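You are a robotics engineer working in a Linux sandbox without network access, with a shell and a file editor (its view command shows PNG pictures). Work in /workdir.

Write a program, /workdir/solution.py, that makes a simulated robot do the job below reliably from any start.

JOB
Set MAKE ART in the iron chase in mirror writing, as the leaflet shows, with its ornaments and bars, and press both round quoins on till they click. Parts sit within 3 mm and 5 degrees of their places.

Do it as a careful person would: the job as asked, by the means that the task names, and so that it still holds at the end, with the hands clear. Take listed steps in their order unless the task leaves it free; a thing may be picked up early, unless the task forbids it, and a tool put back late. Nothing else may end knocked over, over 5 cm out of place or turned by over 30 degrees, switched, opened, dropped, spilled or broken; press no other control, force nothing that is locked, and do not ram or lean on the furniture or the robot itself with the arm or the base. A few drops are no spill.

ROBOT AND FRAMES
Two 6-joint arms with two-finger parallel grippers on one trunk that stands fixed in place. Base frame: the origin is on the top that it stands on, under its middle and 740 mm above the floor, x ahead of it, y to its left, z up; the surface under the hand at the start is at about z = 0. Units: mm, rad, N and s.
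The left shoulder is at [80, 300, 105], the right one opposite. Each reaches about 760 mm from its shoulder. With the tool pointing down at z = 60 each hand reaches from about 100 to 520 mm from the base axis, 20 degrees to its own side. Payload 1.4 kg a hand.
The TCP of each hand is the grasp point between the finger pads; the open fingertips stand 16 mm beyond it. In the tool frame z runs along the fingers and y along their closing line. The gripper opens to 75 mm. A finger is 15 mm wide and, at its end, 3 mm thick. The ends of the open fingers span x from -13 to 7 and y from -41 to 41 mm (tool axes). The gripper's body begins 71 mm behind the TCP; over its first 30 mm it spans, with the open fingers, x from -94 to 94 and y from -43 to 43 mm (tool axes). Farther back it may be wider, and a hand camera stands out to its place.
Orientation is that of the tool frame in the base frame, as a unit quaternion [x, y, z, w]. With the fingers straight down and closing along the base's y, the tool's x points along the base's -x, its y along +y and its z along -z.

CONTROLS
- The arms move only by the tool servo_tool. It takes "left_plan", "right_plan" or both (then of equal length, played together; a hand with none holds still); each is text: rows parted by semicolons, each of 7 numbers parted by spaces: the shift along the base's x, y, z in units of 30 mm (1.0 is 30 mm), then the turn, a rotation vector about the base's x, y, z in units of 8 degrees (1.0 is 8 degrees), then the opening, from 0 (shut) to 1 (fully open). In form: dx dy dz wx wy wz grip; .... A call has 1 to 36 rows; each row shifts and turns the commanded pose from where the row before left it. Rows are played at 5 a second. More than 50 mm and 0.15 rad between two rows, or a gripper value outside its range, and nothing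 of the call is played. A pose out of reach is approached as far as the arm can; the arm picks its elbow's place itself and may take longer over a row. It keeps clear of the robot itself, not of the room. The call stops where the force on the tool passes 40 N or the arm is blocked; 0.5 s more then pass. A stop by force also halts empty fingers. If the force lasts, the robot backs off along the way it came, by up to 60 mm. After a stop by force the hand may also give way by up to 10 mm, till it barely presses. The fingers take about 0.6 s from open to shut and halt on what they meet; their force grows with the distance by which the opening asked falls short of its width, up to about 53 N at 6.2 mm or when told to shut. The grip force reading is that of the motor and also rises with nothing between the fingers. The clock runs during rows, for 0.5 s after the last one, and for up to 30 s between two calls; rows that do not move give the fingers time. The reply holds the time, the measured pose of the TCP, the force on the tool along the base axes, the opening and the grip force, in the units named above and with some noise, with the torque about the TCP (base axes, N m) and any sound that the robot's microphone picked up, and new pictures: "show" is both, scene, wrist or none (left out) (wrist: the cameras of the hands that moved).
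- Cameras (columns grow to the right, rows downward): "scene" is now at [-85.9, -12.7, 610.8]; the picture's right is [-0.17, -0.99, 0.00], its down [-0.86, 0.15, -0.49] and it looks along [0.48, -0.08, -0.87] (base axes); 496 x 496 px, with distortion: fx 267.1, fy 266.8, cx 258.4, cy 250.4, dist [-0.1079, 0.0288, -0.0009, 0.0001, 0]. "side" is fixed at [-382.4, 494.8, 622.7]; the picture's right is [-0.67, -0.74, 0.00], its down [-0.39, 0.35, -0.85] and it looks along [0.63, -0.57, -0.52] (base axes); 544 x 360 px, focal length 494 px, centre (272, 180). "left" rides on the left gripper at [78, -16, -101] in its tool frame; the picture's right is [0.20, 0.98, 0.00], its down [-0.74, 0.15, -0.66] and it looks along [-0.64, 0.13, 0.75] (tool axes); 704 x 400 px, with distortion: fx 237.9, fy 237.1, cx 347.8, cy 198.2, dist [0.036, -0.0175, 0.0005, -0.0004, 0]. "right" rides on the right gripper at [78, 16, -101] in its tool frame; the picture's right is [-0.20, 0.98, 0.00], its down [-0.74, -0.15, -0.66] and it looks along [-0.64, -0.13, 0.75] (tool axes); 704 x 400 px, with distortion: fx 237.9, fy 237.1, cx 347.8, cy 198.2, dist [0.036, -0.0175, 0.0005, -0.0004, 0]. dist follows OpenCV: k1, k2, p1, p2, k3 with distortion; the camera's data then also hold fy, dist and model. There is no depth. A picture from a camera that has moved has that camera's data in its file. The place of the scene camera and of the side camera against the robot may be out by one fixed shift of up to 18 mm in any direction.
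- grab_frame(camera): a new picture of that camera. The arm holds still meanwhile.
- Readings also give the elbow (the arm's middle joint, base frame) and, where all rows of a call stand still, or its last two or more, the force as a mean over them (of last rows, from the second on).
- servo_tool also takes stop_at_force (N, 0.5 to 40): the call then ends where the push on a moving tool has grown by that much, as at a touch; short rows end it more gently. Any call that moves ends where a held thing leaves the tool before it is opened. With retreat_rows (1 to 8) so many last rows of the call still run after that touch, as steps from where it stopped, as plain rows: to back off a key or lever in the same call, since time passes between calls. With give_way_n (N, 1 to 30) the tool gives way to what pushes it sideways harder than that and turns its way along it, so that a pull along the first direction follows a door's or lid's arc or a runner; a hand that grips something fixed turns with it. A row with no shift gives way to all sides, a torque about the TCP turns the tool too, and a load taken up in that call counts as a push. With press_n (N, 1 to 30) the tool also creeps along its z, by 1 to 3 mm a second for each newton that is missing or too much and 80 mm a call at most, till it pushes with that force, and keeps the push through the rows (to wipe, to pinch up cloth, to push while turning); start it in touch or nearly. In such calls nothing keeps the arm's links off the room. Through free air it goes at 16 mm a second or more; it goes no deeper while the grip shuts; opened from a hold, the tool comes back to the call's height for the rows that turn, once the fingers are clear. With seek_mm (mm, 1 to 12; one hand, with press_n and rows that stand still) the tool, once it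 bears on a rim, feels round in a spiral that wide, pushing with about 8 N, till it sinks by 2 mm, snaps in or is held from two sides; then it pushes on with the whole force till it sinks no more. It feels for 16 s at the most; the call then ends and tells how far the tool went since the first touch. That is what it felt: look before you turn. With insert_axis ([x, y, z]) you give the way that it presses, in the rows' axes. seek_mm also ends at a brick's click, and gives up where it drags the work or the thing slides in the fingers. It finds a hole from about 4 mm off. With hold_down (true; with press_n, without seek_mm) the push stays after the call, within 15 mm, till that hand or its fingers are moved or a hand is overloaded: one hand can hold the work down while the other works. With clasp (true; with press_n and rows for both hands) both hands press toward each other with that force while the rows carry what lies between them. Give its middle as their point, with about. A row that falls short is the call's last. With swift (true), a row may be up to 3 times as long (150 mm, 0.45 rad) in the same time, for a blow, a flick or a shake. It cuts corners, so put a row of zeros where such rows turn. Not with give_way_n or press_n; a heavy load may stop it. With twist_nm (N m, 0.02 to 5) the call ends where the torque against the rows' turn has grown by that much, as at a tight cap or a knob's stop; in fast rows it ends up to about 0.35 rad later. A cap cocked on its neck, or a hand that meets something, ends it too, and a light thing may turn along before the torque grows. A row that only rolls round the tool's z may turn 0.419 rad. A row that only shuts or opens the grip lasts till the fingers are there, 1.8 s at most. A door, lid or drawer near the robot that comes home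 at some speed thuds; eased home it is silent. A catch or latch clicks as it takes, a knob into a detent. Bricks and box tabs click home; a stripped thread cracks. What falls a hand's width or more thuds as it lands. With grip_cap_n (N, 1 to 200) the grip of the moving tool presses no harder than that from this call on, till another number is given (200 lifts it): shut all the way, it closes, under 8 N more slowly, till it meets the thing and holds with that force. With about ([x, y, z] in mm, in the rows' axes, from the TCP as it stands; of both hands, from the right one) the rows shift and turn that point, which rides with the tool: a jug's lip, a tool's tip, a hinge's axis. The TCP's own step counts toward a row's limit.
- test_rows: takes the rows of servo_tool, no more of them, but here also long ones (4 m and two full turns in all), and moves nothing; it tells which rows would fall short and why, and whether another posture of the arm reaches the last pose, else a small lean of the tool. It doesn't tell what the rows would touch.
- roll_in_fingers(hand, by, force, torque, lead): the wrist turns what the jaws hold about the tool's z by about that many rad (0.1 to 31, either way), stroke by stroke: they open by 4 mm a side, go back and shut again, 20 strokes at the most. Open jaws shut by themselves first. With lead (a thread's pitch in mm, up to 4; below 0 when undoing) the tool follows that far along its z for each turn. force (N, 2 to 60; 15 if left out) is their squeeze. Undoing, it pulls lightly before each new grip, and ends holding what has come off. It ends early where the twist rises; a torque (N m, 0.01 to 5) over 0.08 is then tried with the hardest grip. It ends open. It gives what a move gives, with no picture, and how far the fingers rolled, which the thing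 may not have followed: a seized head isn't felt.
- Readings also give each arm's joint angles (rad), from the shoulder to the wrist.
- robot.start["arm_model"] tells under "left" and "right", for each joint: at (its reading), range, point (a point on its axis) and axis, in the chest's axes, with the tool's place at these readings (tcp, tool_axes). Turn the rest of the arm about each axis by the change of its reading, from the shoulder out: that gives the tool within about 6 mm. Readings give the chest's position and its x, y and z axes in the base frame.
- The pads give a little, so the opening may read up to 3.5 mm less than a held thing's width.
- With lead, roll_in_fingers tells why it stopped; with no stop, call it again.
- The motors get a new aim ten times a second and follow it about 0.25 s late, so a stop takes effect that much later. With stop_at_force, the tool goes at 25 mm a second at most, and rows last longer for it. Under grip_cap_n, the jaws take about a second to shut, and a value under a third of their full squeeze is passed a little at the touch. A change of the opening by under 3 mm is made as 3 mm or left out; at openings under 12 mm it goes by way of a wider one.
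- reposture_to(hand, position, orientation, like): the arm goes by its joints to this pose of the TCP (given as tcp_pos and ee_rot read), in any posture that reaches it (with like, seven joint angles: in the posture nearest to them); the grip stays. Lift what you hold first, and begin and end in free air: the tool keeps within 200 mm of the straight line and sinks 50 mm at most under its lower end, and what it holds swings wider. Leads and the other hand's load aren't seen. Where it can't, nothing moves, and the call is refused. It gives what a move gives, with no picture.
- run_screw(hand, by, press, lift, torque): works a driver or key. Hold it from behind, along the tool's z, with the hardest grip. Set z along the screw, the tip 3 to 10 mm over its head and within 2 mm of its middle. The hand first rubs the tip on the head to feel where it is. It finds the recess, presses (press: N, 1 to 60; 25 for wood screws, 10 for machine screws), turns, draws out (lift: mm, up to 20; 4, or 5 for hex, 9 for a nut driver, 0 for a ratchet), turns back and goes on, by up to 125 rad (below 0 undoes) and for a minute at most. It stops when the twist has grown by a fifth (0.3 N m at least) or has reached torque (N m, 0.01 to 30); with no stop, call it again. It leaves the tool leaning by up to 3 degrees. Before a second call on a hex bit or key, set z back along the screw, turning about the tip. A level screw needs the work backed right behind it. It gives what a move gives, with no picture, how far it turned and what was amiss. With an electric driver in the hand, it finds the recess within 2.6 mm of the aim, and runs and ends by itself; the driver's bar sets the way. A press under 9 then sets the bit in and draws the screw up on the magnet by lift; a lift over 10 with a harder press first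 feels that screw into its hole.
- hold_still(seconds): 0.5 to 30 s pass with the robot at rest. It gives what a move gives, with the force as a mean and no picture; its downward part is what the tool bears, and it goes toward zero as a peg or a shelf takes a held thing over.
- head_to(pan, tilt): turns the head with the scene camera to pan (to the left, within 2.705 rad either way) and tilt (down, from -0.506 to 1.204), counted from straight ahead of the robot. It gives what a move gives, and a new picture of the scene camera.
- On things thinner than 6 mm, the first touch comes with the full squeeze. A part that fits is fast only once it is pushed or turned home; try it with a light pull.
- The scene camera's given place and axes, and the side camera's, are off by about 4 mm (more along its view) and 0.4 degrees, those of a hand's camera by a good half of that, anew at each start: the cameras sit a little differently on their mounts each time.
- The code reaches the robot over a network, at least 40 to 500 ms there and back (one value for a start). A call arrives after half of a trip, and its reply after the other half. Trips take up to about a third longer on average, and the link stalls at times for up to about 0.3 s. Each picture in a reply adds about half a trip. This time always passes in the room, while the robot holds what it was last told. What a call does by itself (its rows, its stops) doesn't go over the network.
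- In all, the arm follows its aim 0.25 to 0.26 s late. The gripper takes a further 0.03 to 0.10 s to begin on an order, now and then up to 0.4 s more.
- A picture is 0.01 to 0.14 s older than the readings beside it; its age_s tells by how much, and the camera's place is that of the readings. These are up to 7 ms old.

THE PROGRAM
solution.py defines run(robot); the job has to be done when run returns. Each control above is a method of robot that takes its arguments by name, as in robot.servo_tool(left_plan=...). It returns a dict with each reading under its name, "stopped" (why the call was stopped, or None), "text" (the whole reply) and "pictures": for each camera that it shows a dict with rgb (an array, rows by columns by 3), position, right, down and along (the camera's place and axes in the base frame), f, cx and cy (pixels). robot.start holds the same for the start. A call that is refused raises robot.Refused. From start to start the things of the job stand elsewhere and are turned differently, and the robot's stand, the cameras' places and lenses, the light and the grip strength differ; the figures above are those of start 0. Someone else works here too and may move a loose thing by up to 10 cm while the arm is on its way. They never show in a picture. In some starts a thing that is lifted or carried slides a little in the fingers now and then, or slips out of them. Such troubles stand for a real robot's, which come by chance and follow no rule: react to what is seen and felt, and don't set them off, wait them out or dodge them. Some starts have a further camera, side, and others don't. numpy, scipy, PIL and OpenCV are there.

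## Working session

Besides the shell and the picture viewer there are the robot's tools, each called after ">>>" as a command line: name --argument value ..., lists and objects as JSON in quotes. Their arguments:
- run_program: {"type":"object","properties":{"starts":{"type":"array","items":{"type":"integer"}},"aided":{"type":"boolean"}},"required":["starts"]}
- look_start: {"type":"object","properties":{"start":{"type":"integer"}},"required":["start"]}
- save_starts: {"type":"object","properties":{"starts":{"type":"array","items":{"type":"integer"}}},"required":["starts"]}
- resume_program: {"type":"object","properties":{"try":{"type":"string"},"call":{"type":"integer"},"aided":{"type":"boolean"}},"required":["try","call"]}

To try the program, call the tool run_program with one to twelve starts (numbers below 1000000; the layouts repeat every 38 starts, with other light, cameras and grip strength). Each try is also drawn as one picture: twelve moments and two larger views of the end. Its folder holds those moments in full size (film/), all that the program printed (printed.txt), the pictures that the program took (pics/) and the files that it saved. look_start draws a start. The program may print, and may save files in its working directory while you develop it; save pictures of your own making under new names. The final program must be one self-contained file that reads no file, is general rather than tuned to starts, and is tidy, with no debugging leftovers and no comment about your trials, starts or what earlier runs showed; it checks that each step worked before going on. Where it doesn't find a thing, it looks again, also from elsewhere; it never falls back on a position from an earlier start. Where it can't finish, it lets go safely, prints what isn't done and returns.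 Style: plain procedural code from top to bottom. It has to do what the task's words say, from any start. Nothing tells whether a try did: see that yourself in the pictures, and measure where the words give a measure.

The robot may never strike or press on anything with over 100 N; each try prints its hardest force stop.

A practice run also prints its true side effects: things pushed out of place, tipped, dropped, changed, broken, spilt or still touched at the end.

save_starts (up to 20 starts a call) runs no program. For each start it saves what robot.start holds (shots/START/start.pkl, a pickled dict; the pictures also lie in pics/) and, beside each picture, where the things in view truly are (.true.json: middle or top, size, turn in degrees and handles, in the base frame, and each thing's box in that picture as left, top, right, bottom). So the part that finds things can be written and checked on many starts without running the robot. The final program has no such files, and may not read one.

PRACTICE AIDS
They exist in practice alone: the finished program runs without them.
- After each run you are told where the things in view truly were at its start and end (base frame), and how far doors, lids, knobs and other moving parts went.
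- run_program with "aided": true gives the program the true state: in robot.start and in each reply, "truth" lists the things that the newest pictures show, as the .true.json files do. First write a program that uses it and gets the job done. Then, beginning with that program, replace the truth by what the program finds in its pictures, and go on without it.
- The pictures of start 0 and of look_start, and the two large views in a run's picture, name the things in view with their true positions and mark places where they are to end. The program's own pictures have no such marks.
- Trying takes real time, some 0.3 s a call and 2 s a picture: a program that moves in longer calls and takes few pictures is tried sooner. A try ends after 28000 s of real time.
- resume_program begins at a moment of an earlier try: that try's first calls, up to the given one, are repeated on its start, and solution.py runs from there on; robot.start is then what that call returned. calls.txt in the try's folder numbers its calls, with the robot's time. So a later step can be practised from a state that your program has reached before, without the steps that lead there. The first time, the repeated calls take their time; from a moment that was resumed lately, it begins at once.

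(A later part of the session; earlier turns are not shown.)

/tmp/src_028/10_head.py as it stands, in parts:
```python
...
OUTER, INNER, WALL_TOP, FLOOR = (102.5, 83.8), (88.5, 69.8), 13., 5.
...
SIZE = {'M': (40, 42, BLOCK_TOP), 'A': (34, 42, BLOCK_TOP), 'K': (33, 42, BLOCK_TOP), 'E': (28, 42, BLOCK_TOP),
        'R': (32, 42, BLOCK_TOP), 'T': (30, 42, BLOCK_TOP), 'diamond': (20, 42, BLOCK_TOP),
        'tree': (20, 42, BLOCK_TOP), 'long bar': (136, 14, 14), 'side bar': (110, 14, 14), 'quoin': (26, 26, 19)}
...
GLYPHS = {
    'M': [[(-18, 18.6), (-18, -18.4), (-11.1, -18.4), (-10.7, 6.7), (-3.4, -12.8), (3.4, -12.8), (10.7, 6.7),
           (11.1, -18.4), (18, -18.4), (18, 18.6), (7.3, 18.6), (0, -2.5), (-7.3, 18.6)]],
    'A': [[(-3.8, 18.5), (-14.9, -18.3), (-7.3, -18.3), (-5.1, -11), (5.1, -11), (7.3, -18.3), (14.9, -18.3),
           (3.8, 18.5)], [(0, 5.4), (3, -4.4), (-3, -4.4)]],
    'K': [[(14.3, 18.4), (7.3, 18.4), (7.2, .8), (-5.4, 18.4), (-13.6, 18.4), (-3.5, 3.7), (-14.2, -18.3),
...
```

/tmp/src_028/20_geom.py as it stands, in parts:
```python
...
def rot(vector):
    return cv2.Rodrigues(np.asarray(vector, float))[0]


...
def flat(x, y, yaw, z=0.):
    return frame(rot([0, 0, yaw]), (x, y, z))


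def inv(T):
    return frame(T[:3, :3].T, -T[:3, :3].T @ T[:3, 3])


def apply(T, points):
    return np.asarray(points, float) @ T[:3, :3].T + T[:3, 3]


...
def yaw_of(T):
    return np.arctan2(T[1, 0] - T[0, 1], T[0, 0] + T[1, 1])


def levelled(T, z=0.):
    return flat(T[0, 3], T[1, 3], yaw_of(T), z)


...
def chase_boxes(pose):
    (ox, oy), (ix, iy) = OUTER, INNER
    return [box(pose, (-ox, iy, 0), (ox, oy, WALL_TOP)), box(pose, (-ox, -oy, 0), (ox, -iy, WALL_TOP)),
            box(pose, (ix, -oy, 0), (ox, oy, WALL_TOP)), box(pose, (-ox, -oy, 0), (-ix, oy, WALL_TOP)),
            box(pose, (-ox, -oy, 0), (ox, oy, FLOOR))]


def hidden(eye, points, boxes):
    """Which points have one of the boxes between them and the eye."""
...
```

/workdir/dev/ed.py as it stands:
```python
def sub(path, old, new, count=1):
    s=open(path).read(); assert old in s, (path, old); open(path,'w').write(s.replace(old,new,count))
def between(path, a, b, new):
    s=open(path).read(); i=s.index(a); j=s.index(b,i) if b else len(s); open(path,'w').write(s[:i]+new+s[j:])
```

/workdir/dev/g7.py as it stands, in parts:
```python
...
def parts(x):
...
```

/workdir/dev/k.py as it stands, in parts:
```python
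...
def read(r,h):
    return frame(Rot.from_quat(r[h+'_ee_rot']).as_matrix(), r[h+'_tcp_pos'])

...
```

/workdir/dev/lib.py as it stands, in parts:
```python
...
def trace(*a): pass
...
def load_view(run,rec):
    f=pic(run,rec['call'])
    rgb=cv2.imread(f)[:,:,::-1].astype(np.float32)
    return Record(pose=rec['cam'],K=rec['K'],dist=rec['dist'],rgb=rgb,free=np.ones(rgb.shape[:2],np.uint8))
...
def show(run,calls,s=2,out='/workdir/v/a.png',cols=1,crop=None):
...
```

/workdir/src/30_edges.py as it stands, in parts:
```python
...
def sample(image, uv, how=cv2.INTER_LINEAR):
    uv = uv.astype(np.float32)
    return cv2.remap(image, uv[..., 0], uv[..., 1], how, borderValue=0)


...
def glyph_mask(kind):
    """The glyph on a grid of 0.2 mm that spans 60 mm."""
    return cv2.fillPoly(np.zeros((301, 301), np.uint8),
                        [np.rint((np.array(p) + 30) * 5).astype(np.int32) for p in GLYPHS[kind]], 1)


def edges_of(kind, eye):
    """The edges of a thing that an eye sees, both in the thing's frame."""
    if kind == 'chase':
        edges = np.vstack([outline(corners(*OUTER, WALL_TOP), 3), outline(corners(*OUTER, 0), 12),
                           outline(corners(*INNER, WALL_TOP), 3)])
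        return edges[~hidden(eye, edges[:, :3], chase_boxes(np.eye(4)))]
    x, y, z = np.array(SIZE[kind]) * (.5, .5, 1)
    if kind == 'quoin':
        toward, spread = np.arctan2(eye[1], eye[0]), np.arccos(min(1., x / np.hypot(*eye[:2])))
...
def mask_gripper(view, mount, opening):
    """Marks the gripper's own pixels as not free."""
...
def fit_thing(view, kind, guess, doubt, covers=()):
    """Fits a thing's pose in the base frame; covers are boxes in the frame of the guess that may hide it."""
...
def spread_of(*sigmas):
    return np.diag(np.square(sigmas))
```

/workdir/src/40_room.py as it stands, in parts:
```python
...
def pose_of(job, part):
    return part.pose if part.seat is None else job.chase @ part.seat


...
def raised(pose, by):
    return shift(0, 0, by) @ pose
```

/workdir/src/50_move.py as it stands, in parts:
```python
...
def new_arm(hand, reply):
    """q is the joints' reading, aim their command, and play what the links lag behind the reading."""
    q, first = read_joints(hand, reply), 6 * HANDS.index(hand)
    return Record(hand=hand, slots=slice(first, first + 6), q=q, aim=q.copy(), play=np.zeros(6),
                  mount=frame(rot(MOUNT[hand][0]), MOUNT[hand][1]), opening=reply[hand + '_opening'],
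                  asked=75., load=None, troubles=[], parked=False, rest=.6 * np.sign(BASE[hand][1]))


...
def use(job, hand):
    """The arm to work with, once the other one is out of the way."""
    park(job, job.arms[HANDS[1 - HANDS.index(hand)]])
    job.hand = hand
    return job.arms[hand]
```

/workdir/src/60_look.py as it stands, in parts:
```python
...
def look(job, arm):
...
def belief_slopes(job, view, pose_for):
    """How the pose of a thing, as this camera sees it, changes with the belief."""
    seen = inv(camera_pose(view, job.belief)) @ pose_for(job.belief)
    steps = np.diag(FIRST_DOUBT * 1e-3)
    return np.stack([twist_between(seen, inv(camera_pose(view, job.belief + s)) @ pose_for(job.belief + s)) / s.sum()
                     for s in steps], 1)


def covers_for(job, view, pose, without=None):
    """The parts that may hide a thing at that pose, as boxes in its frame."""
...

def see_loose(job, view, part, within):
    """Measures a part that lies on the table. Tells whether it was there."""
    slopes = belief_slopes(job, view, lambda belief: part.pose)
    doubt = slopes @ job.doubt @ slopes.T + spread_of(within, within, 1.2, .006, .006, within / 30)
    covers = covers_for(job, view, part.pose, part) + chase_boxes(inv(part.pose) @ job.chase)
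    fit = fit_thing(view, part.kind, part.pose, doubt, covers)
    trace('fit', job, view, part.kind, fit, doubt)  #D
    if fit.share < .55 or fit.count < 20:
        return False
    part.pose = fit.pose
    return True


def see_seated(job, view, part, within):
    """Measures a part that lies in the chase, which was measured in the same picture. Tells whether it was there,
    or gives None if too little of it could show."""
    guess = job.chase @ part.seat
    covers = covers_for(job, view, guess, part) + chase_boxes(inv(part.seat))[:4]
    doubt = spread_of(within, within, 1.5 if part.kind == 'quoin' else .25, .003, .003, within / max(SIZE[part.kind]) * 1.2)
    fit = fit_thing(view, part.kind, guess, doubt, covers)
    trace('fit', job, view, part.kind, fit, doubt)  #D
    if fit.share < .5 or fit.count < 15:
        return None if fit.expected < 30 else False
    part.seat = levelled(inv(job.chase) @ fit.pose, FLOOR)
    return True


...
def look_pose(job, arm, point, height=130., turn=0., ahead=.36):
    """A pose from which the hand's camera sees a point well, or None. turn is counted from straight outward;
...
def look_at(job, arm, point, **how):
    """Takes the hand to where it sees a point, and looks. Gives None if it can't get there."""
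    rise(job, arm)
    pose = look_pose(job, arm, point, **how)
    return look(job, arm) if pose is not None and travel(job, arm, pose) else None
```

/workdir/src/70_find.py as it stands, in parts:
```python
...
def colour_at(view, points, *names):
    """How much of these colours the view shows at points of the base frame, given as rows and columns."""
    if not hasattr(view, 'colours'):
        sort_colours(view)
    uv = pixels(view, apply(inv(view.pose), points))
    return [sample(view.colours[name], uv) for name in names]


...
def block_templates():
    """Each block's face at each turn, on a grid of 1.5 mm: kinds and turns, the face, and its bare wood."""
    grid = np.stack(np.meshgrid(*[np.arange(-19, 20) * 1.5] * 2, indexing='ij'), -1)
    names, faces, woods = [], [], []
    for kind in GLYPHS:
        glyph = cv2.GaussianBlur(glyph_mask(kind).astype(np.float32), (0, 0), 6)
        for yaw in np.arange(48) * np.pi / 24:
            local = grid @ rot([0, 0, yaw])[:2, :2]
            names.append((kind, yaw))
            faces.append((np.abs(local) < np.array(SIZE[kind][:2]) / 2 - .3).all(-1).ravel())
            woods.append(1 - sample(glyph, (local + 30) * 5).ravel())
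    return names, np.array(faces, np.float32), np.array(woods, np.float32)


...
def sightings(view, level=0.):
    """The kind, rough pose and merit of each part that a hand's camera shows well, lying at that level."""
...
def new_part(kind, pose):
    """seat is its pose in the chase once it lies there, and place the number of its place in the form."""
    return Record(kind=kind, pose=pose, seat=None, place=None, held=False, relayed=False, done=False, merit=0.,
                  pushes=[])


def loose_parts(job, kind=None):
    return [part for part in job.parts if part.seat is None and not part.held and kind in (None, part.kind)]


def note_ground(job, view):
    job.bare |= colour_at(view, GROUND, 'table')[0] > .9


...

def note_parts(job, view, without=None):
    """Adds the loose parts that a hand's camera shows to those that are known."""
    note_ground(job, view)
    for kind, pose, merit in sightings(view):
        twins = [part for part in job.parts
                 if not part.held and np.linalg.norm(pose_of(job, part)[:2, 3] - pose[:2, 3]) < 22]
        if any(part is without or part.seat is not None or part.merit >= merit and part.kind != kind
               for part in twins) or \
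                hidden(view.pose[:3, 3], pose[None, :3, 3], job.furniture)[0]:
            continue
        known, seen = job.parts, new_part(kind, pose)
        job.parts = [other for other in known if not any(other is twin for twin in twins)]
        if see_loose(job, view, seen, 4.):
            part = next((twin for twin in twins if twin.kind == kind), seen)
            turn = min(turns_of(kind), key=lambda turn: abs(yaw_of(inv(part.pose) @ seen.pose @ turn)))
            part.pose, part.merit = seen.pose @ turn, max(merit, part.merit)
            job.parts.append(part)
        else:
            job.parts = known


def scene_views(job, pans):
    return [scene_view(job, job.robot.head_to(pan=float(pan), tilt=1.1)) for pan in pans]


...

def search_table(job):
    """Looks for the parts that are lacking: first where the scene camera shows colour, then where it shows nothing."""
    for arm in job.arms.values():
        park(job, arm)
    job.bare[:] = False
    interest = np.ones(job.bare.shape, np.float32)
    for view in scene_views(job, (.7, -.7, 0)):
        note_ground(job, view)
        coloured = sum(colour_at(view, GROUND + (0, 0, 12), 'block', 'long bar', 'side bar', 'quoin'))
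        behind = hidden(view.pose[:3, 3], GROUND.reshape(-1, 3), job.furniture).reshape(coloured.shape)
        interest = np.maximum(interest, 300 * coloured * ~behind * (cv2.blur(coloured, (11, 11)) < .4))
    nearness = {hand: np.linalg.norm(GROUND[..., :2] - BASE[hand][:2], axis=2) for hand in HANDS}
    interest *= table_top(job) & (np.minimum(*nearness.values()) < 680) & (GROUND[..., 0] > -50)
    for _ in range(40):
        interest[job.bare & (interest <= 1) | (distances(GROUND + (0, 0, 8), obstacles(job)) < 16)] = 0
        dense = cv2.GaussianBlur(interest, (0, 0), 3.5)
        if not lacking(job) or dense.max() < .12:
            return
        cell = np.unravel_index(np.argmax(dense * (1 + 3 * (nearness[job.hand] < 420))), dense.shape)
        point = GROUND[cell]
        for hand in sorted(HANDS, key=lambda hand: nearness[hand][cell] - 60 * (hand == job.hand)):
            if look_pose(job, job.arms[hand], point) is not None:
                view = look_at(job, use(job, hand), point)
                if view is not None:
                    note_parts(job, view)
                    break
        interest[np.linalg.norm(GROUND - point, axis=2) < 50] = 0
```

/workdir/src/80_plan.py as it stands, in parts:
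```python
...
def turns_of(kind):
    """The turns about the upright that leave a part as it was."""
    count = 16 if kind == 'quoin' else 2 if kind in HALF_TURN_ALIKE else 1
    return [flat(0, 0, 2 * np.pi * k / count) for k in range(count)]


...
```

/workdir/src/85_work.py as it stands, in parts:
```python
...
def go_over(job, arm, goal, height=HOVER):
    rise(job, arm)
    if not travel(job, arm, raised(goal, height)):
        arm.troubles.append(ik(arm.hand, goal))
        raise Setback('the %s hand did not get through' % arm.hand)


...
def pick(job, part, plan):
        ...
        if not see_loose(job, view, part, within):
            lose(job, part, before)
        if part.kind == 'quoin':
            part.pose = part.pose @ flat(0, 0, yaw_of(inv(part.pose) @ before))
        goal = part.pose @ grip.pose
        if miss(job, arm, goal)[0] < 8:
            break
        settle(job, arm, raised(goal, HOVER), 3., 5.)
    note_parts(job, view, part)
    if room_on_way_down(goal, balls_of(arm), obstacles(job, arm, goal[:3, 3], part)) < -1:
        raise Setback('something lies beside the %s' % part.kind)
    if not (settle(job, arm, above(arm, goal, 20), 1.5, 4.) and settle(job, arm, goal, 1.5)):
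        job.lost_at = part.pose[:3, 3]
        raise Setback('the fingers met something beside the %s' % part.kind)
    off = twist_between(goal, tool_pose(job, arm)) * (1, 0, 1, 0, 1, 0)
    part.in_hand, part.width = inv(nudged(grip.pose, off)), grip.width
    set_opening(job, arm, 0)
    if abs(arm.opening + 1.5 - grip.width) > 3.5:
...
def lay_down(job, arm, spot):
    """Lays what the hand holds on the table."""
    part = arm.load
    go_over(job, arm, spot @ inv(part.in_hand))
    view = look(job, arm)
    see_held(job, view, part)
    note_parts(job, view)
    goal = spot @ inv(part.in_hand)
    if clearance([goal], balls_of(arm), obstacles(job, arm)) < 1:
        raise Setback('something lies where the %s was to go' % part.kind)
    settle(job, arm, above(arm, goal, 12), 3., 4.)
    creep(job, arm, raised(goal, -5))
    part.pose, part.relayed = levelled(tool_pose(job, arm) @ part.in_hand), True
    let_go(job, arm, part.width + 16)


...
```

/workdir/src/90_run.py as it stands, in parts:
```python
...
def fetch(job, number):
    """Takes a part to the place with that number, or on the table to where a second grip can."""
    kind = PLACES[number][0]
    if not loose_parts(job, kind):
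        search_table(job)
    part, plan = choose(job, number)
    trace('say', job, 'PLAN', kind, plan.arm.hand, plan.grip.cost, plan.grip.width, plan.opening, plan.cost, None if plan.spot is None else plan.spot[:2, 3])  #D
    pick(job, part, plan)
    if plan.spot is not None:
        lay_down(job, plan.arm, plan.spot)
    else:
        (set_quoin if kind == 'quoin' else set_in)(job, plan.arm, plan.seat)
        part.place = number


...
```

```bash
cd /workdir && cp -r src /tmp/src_030 && cat > dev/w2.py <<'E'
exec(open('/workdir/dev/lib.py').read())
import re
BLUR={k:cv2.GaussianBlur(glyph_mask(k).astype(np.float32),(0,0),4) for k in GLYPHS}
def readings(view,kind,pose):
    half=SIZE[kind][0]/2-1
    grid=np.stack(np.meshgrid(np.arange(-half,half+.1),np.arange(-20.,20.1),22.,indexing='ij'),-1)[:,:,0]
    relief,seen=colour_at(view,apply(pose,grid),'relief','seen')
    ok=seen>.99
    if ok.mean()<.3: return None,ok.mean()
    out={}
    for k in GLYPHS:
        for t in range(4):
            if k=='diamond' and t>1: continue
            if t%2 and not (k=='M' and kind=='M'): continue
            m=sample(BLUR[k],(grid[...,:2]@rot([0,0,t*np.pi/2])[:2,:2]+30)*5)
            out[k,t]=-np.corrcoef(m[ok],relief[ok])[0,1] if m[ok].std()>1e-3 else 0
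    return out,ok.mean()
res=[]
for run in sys.argv[2:]:
    V=pickle.load(open(f'runs/{run}/views.pkl','rb'))
    st=pickle.load(open(sorted(glob.glob(f'runs/{run}/state_*.pkl'))[-1],'rb'))
    ops={};opening={}
    for l in open(f'runs/{run}/trace.txt'):
        m=re.search(r'send (\w+).*open ([\d.]+)',l)
        if m: opening[m[1]]=float(m[2])
        m=re.search(r'look #(\d+) (left|right)',l)
        if m: ops[int(m[1])]=opening[m[2]]
    v=None
    for r in V:
        if r['kind'] not in GLYPHS or r['share']<.5 or r['pose'][2,3]>15: continue
        if v is None or v.call!=r['call']:
            v=load_view(run,r); v.call=r['call']; mask_gripper(v,st['arms'][r['hand']].mount,ops[r['call']])
        o,s=readings(v,r['kind'],r['pose'])
        if o is None: continue
        own=o.pop((r['kind'],0)); b=max(o,key=o.get)
        res.append((run,r['call'],r['kind'],r['share'],s,own,b,o[b],np.linalg.norm(r['cam'][:3,3]-r['pose'][:3,3]),o.get((r['kind'],2),0)))
pickle.dump(res,open(sys.argv[1],'wb'))
E
OMP_NUM_THREADS=1 python3 dev/w2.py /tmp/a.pkl 030_start13 030_start10 030_start15 030_start19 028_start2 028_start9 028_start17 028_start21 & OMP_NUM_THREADS=1 python3 dev/w2.py /tmp/b.pkl 030_start24 030_start34 030_start37 030_start6 028_start22 028_start28 028_start32 028_start36; wait
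python3 - <<'E'
import pickle,numpy as np
R=pickle.load(open('/tmp/a.pkl','rb'))+pickle.load(open('/tmp/b.pkl','rb'))
print(len(R))
for k in sorted({r[2] for r in R}):
    S=[r for r in R if r[2]==k]
    print(k,len(S),'own',np.percentile([r[5] for r in S],[0,1,5,50]).round(2),'margin',np.percentile([r[5]-r[7] for r in S],[0,1,5,50]).round(2))
for r in sorted(R,key=lambda r:r[5]-r[7])[:32]: print([round(x,2) if isinstance(x,float) else x for x in map(lambda x: float(x) if isinstance(x,np.floating) else x,r)])
E
```

```text
1148
A 259 own [0.82 0.84 0.88 0.93] margin [0.17 0.25 0.35 0.43]
E 126 own [0.73 0.78 0.84 0.91] margin [0.3  0.39 0.49 0.57]
K 141 own [0.78 0.83 0.86 0.92] margin [0.08 0.12 0.27 0.34]
M 118 own [0.74 0.79 0.85 0.91] margin [0.35 0.36 0.41 0.56]
R 127 own [0.79 0.8  0.86 0.92] margin [0.24 0.27 0.29 0.35]
T 126 own [0.03 0.2  0.89 0.94] margin [-0.33 -0.17  0.25  0.33]
diamond 110 own [0.86 0.86 0.88 0.94] margin [-0.02  0.02  0.15  0.21]
tree 141 own [0.63 0.69 0.71 0.94] margin [-0.26 -0.24 -0.21  0.18]
['028_start28', 31, 'T', 0.72, 0.66, 0.63, ('T', 2), 0.96, 279.32, 0.96]
['030_start10', 118, 'tree', 0.7, 1.0, 0.63, ('tree', 2), 0.89, 175.28, 0.89]
['030_start10', 155, 'tree', 0.75, 1.0, 0.7, ('tree', 2), 0.95, 207.42, 0.95]
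['030_start10', 107, 'tree', 0.65, 1.0, 0.71, ('tree', 2), 0.95, 176.82, 0.95]
['030_start10', 152, 'tree', 0.69, 1.0, 0.7, ('tree', 2), 0.94, 210.47, 0.94]
['030_start10', 110, 'tree', 0.82, 1.0, 0.7, ('tree', 2), 0.93, 181.39, 0.93]
['030_start10', 154, 'tree', 0.7, 1.0, 0.69, ('tree', 2), 0.9, 220.69, 0.9]
['030_start10', 100, 'tree', 0.82, 0.96, 0.72, ('tree', 2), 0.93, 267.91, 0.93]
['030_start34', 142, 'T', 0.67, 0.97, 0.05, ('K', 2), 0.27, 259.35, -0.07]
['030_start10', 114, 'tree', 0.82, 1.0, 0.71, ('tree', 2), 0.91, 171.67, 0.91]
['030_start10', 116, 'tree', 0.78, 0.86, 0.68, ('tree', 2), 0.88, 178.2, 0.88]
['030_start10', 153, 'tree', 0.92, 0.36, 0.78, ('tree', 2), 0.9, 243.94, 0.9]
['030_start6', 21, 'tree', 0.78, 0.98, 0.79, ('tree', 2), 0.91, 345.25, 0.91]
['028_start32', 106, 'T', 0.54, 1.0, 0.03, ('M', 0), 0.09, 191.92, -0.42]
['030_start34', 150, 'diamond', 0.86, 0.34, 0.91, ('M', 2), 0.93, 270.33, 0]
['030_start19', 157, 'diamond', 0.92, 0.37, 0.95, ('M', 2), 0.94, 277.32, 0]
['030_start15', 152, 'K', 0.88, 0.61, 0.93, ('R', 0), 0.85, 239.02, 0.01]
['028_start32', 147, 'tree', 1.0, 0.39, 0.89, ('T', 2), 0.79, 251.29, 0.75]
['030_start19', 158, 'tree', 0.9, 0.61, 0.93, ('tree', 2), 0.83, 229.27, 0.83]
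['030_start37', 143, 'tree', 0.99, 1.0, 0.87, ('tree', 2), 0.77, 230.15, 0.77]
['028_start9', 173, 'K', 1.0, 0.39, 0.94, ('R', 0), 0.84, 246.65, -0.14]
['030_start13', 42, 'tree', 0.78, 0.96, 0.93, ('tree', 2), 0.82, 267.73, 0.82]
['030_start6', 154, 'tree', 0.97, 0.52, 0.9, ('T', 2), 0.79, 240.71, 0.78]
['030_start24', 18, 'tree', 0.66, 1.0, 0.9, ('tree', 2), 0.78, 433.2, 0.78]
['030_start15', 44, 'tree', 0.88, 1.0, 0.89, ('tree', 2), 0.77, 254.01, 0.77]
['030_start15', 151, 'tree', 0.86, 0.49, 0.9, ('tree', 2), 0.78, 234.53, 0.78]
['030_start10', 21, 'tree', 0.79, 1.0, 0.91, ('tree', 2), 0.79, 388.42, 0.79]
['030_start13', 66, 'tree', 0.75, 1.0, 0.86, ('tree', 2), 0.73, 288.05, 0.73]
['030_start10', 152, 'diamond', 0.75, 0.63, 0.96, ('M', 0), 0.83, 261.8, 0]
['030_start13', 124, 'tree', 0.64, 1.0, 0.92, ('tree', 2), 0.79, 177.25, 0.79]
['030_start19', 157, 'tree', 0.96, 1.0, 0.94, ('tree', 2), 0.81, 209.94, 0.81]
['030_start34', 150, 'tree', 0.92, 1.0, 0.95, ('tree', 2), 0.82, 205.23, 0.82]
```

```bash
cd /workdir && python3 -c "
exec(open('dev/lib.py').read())
show('030_start34',[142],1,out='v/a1.png')
show('028_start32',[106],1,out='v/a2.png')
cv2.imwrite('v/a.png',np.hstack([cv2.imread('v/a1.png'),cv2.imread('v/a2.png')]))
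"; grep -A8 'look #142 ' runs/030_start34/trace.txt | cut -c1-200
```

```text
[750 1608s]  look #142 left
[750 1608s]  fit quoin share 0.95 61 d [-1.59 -0.02 -0.05 -0.22 -0.04  0.  ] sd [  0.22   0.48   0.83   5.76   5.96 133.36] at [293.69 -11.81  -0.44] -49.48
[750 1608s]  fit T share 0.67 45 d [ -4.68  -7.24   1.02   0.77  -0.14 136.93] sd [ 1.16  1.15  1.07  5.87  6.01 30.24] at [382.2   78.03   1.02] -179.65
[750 1608s]  settle 0 2.1 16.85 False
[751 1610s]   send left [291.59 -12.63  43.51] lag [ -4. -18.  16. -12.   7.   1.] F [3.81, -3.96, 0.41] open 46.2 0.2
[751 1610s]  settle 1 0.64 -0.03 True
[751 1610s]  settle 0 0.64 19.97 True
[752 1613s]   send left [290.17 -11.25  21.9 ] lag [ -2.   9.  11. -13.   4.  -9.] F [-0.93, 1.29, 0.8] open 46.2 0.1
[752 1613s]  settle 1 3.02 -1.65 True
```

View /workdir/v/a.png

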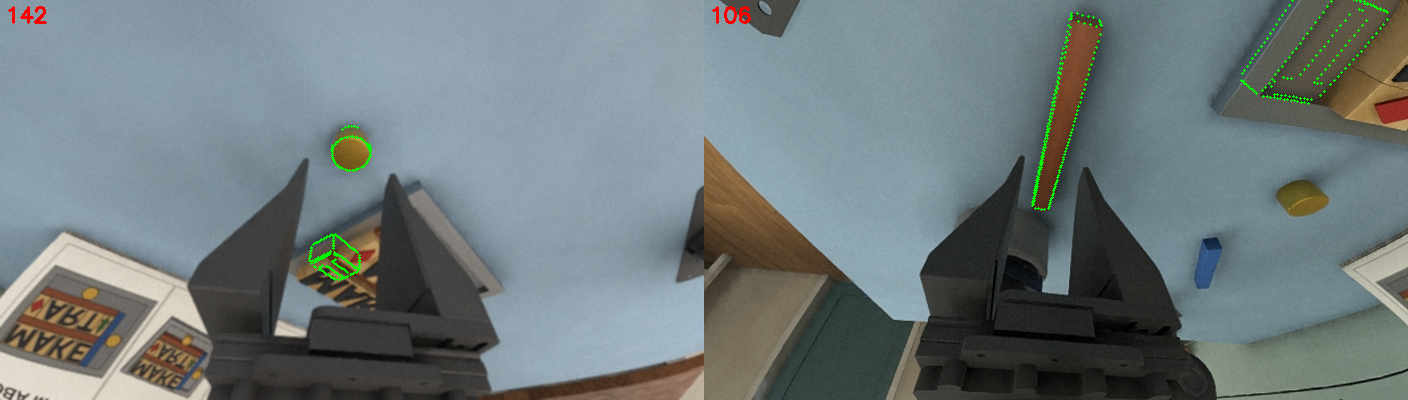

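```bash
cd /workdir && python3 - <<'E'
exec(open('dev/ed.py').read())
between('src/60_look.py','def see_loose(','def see_seated(','''def reads_right(view, kind, pose):
    """Whether a block's face shows its own glyph the right way up, and no other glyph or turn fits it better."""
    if kind not in GLYPHS:
        return True
    half = SIZE[kind][0] / 2 - 1
    grid = np.stack(np.meshgrid(np.arange(-half, half + .1), np.arange(-20., 21), 22., indexing='ij'), -1)[:, :, 0]
    relief, seen = colour_at(view, apply(pose, grid), 'relief', 'seen')
    shown = seen > .99
    if shown.mean() < .55:
        return True
    likeness = {}
    for other in GLYPHS:
        for quarters in range(4):
            glyph = sample(SOFT_GLYPHS[other], ((grid @ rot([0, 0, quarters * np.pi / 2]))[..., :2] + 30) * 5)
            likeness[other, quarters] = -np.corrcoef(glyph[shown], relief[shown])[0, 1] if glyph[shown].any() else 0
    trace('say', None, 'reads', kind, likeness[kind, 0], max(likeness.values()))  #D
    return likeness[kind, 0] > max(.55, max(likeness.values()) - .02)


def level_at(job, arm, point):
    """How high the chase's floor or the table lies at a point, as this arm reckons. Its reckoning of the table is
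    known from the blocks that it has picked."""
    if (np.abs(apply(inv(job.chase), point)[:2]) < INNER).all():
        return job.chase[2, 3] + FLOOR
    known = np.array(arm.levels).reshape(-1, 3)
    weights = 1 / (1.5 + (np.linalg.norm(known[:, :2] - point[:2], axis=1) / 80) ** 2)
    return weights @ known[:, 2] / (weights.sum() + .1)


def see_loose(job, view, part, within):
    """Measures a part that lies loose. Tells whether it was there."""
    guess = levelled(part.pose, level_at(job, view.arm, part.pose[:3, 3]))
    slopes = belief_slopes(job, view, lambda belief: guess)
    doubt = slopes @ job.doubt @ slopes.T
    doubt += spread_of(within, within, 3.5 if part.kind in GLYPHS else 1.3, .006, .006, within / 30)
    covers = covers_for(job, view, guess, part) + chase_boxes(inv(guess) @ job.chase)
    fit = fit_thing(view, part.kind, guess, doubt, covers)
    trace('fit', job, view, part.kind, fit, doubt)  #D
    if fit.share < .55 or fit.count < 20 or not reads_right(view, part.kind, fit.pose):
        return False
    part.pose = fit.pose
    return True


''')
sub('src/60_look.py','''        return None if fit.expected < 30 else False
''','''        return None if fit.expected < 30 else False
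    if not reads_right(view, part.kind, fit.pose):
        return False
''')
sub('src/60_look.py','''    doubt = spread_of(within, within, 1.5 if part.kind == 'quoin' else .25, .003, .003, within / max(SIZE[part.kind]) * 1.2)
''','''    upward = 1.5 if part.kind == 'quoin' else .25
    doubt = spread_of(within, within, upward, .003, .003, 1.2 * within / max(SIZE[part.kind]))
''')
sub('src/30_edges.py','''def edges_of(kind, eye):''','''SOFT_GLYPHS = {kind: cv2.GaussianBlur(glyph_mask(kind).astype(np.float32), (0, 0), 5) for kind in GLYPHS}


def edges_of(kind, eye):''')
sub('src/70_find.py','''    for kind in GLYPHS:
        glyph = cv2.GaussianBlur(glyph_mask(kind).astype(np.float32), (0, 0), 6)
''','''    for kind, glyph in SOFT_GLYPHS.items():
''')
between('src/70_find.py','def note_parts(','def scene_views(','''def note_parts(job, view, without=None):
    """Adds the loose parts that a hand's camera shows to those that are known."""
    note_ground(job, view)
    for kind, pose, merit in sightings(view):
        known = job.parts
        twins = [part for part in known
                 if not part.held and np.linalg.norm(pose_of(job, part)[:2, 3] - pose[:2, 3]) < 22]
        if hidden(view.pose[:3, 3], pose[None, :3, 3], job.furniture)[0] or any(
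                part is without or part.seat is not None or part.merit >= merit and part.kind != kind for part in twins):
            continue
        job.parts = [other for other in known if not any(other is twin for twin in twins)]
        guesses = [new_part(kind, pose @ flat(0, 0, turn)) for turn in ((0, np.pi) if kind in GLYPHS else (0,))]
        seen = next((guess for guess in guesses if see_loose(job, view, guess, 4.)), None)
        if seen is None:
            job.parts = known
            continue
        part = next((twin for twin in twins if twin.kind == kind), seen)
        turn = min(turns_of(kind), key=lambda turn: abs(yaw_of(inv(part.pose) @ seen.pose @ turn)))
        part.pose, part.merit = seen.pose @ turn, max(merit, part.merit)
        job.parts.append(part)


''')
sub('src/70_find.py','def search_table(job):\n    """Looks for the parts that are lacking: first where the scene camera shows colour, then where it shows nothing."""','def search_table(job, turn):\n    """Looks for the parts that are lacking: first where the scene camera shows colour, then where it shows nothing.\n    turn is the side from which the hands look."""')
sub('src/70_find.py','''            if look_pose(job, job.arms[hand], point) is not None:
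                view = look_at(job, use(job, hand), point)
''','''            if look_pose(job, job.arms[hand], point, turn=turn) is not None:
                view = look_at(job, use(job, hand), point, turn=turn)
''')
sub('src/90_run.py','''    if not loose_parts(job, kind):
        search_table(job)
''','''    for turn in (0, .9, -.9):
        if not loose_parts(job, kind):
            search_table(job, turn)
''')
sub('src/50_move.py',"asked=75., load=None, troubles=[], parked","asked=75., load=None, troubles=[], levels=[], parked")
sub('src/50_move.py','''    """q is the joints' reading, aim their command, and play what the links lag behind the reading."""''','''    """q is the joints' reading, aim their command, and play what the links lag behind the reading. troubles are
    postures in which a step went wrong, and levels are points of the table as this arm has measured them."""''')
sub('src/85_work.py','''    note_parts(job, view, part)
    if room_on_way_down''','''    if part.kind in GLYPHS and not in_chase(job, part.pose[:3, 3]):
        arm.levels.append(part.pose[:3, 3])
    note_parts(job, view, part)
    if room_on_way_down''')
sub('src/60_look.py','''    if (np.abs(apply(inv(job.chase), point)[:2]) < INNER).all():
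        return''','''    if in_chase(job, point):
        return''')
sub('src/60_look.py','''def level_at(''','''def in_chase(job, point):
    return (np.abs(apply(inv(job.chase), point)[:2]) < INNER).all()


def level_at(''')
sub('src/85_work.py','''    part = arm.load
    go_over(job, arm, spot @ inv(part.in_hand))''','''    part, spot = arm.load, raised(spot, level_at(job, arm, spot[:3, 3]))
    go_over(job, arm, spot @ inv(part.in_hand))''')
E
./build.sh dev/main.py; cat dev/fake.py | head -80
```

```text
exec(open('dev/c1.py').read())
LOG=[]
def trace(what, job, *a):
    if what=='say' and a[0] in ('SETBACK','CANNOT work at','BARRED'): LOG.append(' '.join(str(x) for x in a)[:70])
    if what=='say' and a[0]=='PLAN': LOG.append('%s:%s%.0f%s'%(a[1][:4],a[2][0],a[6],'' if a[7] is None else '>'))
    if what=='travel' and a[1]<0: LOG.append('(route %s %.2f)'%(a[0].hand[0],a[1]))
class Fake:
    class Refused(Exception): pass
    def __init__(s,st,leaf):
        s.start=st;s.q={h:read_joints(h,st) for h in HANDS};s.cmd=dict(s.q);s.open={h:75. for h in HANDS};s.leaf=leaf;s.least=(999,);s.calls=0;s.tests=0
    def rows(s,k):
        h=[h for h in HANDS if h+'_plan' in k][0];T=fk(h,s.cmd[h]);out=[]
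        for r in k[h+'_plan'].split(';'):
            r=np.array(r.split(),float);T=frame(rot(np.radians(r[3:6]*8))@T[:3,:3],T[:3,3]+30*r[:3]);out.append((ik(h,T),T,r[6]*75))
        assert len(out)<=36
        return h,out
    def bad(s,h,T): return foot_room(h,T[None])[0]<-3 or clearance([T],hand_balls(h,0)[-30:],robot_boxes()[:9])<0
    def test_rows(s,**k):
        h,out=s.rows(k);s.tests+=1
        for n,(q,T,o) in enumerate(out):
            if s.bad(h,T): return {'text':'would fall short: row %d'%(n+1)}
        return {'text':'ok'}
    def servo_tool(s,**k):
        h,out=s.rows(k);s.calls+=1;arm=s.job.arms[h];text=''
        for q,T,o in out:
            s.cmd[h]=q;back,forth=friction(arm,q);s.q[h]=np.clip(s.q[h],q-forth,q-back)
            s.open[h]=o if o>0 or s.width is None else s.width-1.5
            if s.pressing: continue
            P,pts,_=chain(h,s.q[h]);fore=np.linspace(pts[2],pts[3],6)
            c=min(clearance([P],hand_balls(h,s.open[h]),s.leaf),distances(fore,s.leaf).min()-30)
            s.least=min(s.least,(round(c,1),s.calls,h))
        T=fk(h,s.q[h])
        return {h+'_ee_rot':Rotation.from_matrix(T[:3,:3]).as_quat(),h+'_tcp_pos':T[:3,3],h+'_opening':s.open[h],'stopped':None,'text':'heard: click' if s.pressing else ''}
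def sim(s,chase_shift=(0,0)):
    global look,see_chase,see_loose,see_seated,see_held,note_parts,bear,pick,let_go,search_table
    st=pickle.load(open(f'shots/{s}/start.pkl','rb'));LOG.clear()
    job=Record(robot=None,arms={h:new_arm(h,st) for h in HANDS},belief=np.zeros(21),doubt=np.diag(FIRST_DOUBT**2),parts=[],hand='left',bare=np.zeros(GROUND.shape[:2],bool),chase=np.eye(4),lost_at=None,chase_lost=False,clicked=False)
    v=scene_view(job,st);assert find_leaflet(job,[v]);note_ground(job,v)
    leaf=[box(inv(job.furniture[0][0]),(-212,0,-5),(212,312,0)),job.furniture[1]]
    R=job.robot=Fake(st,leaf);R.job=job;R.width=None;R.pressing=False
    look=lambda job,arm:0
    see_chase=see_loose=see_seated=see_held=lambda *a:True
    note_parts=search_table=lambda *a:None
    def bear(job,arm,point,force):
        R.pressing=True;send(job,arm,[],still=1);R.pressing=False
    def pick(job,part,plan):
        R.width=plan.grip.width;PICK(job,part,plan)
    def let_go(job,arm,o):
        R.width=None;LET(job,arm,o)
    try:
        for arm in job.arms.values(): park(job,arm);LOG.append('rest %.1f'%arm.rest)
        LOG.append('least %s'%(R.least,))
        if MODE=='park': return
        job.chase=[true_pose(t) for t in A[s] if 'chase' in t['name']][0]
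        for hand in HANDS: LOG.append('cal %d'%len(calibrate(job,hand)))
        job.parts=[new_part(NAMES[t['name']],true_pose(t)) for t in A[s] if t['name'] in NAMES]
        for p in job.parts:
            if not any(look_pose(job,a,p.pose[:3,3]) is not None for a in job.arms.values()): LOG.append('NOLOOK '+p.kind)
        job.bare=cv2.morphologyEx(job.bare.astype(np.uint8),cv2.MORPH_CLOSE,np.ones((15,15),np.uint8))>0
        set_form(job);stand_back(job)
    except GiveUp as e: LOG.append('GIVEUP %s'%e)
    LOG.append('least %s calls %d tests %d'%(R.least,R.calls,R.tests))
    return job
PICK,LET,PLANP=pick,let_go,plan_push
def plan_push(job,part,axis,gap):
    r=PLANP(job,part,axis,gap)
    if r is None: LOG.append('NOPUSH(%d,%.0f)'%(axis,gap))
    elif r[2]<5: LOG.append('(back %.1f ax%d)'%(r[2],axis))
    return r
MODE=sys.argv[1]
if __name__=='__main__' and MODE!='lib':
    for s in map(int,sys.argv[2:]):
        t0=time.time();sim(s);print(s,' '.join(LOG),'%.0fs'%(time.time()-t0),flush=True)
```

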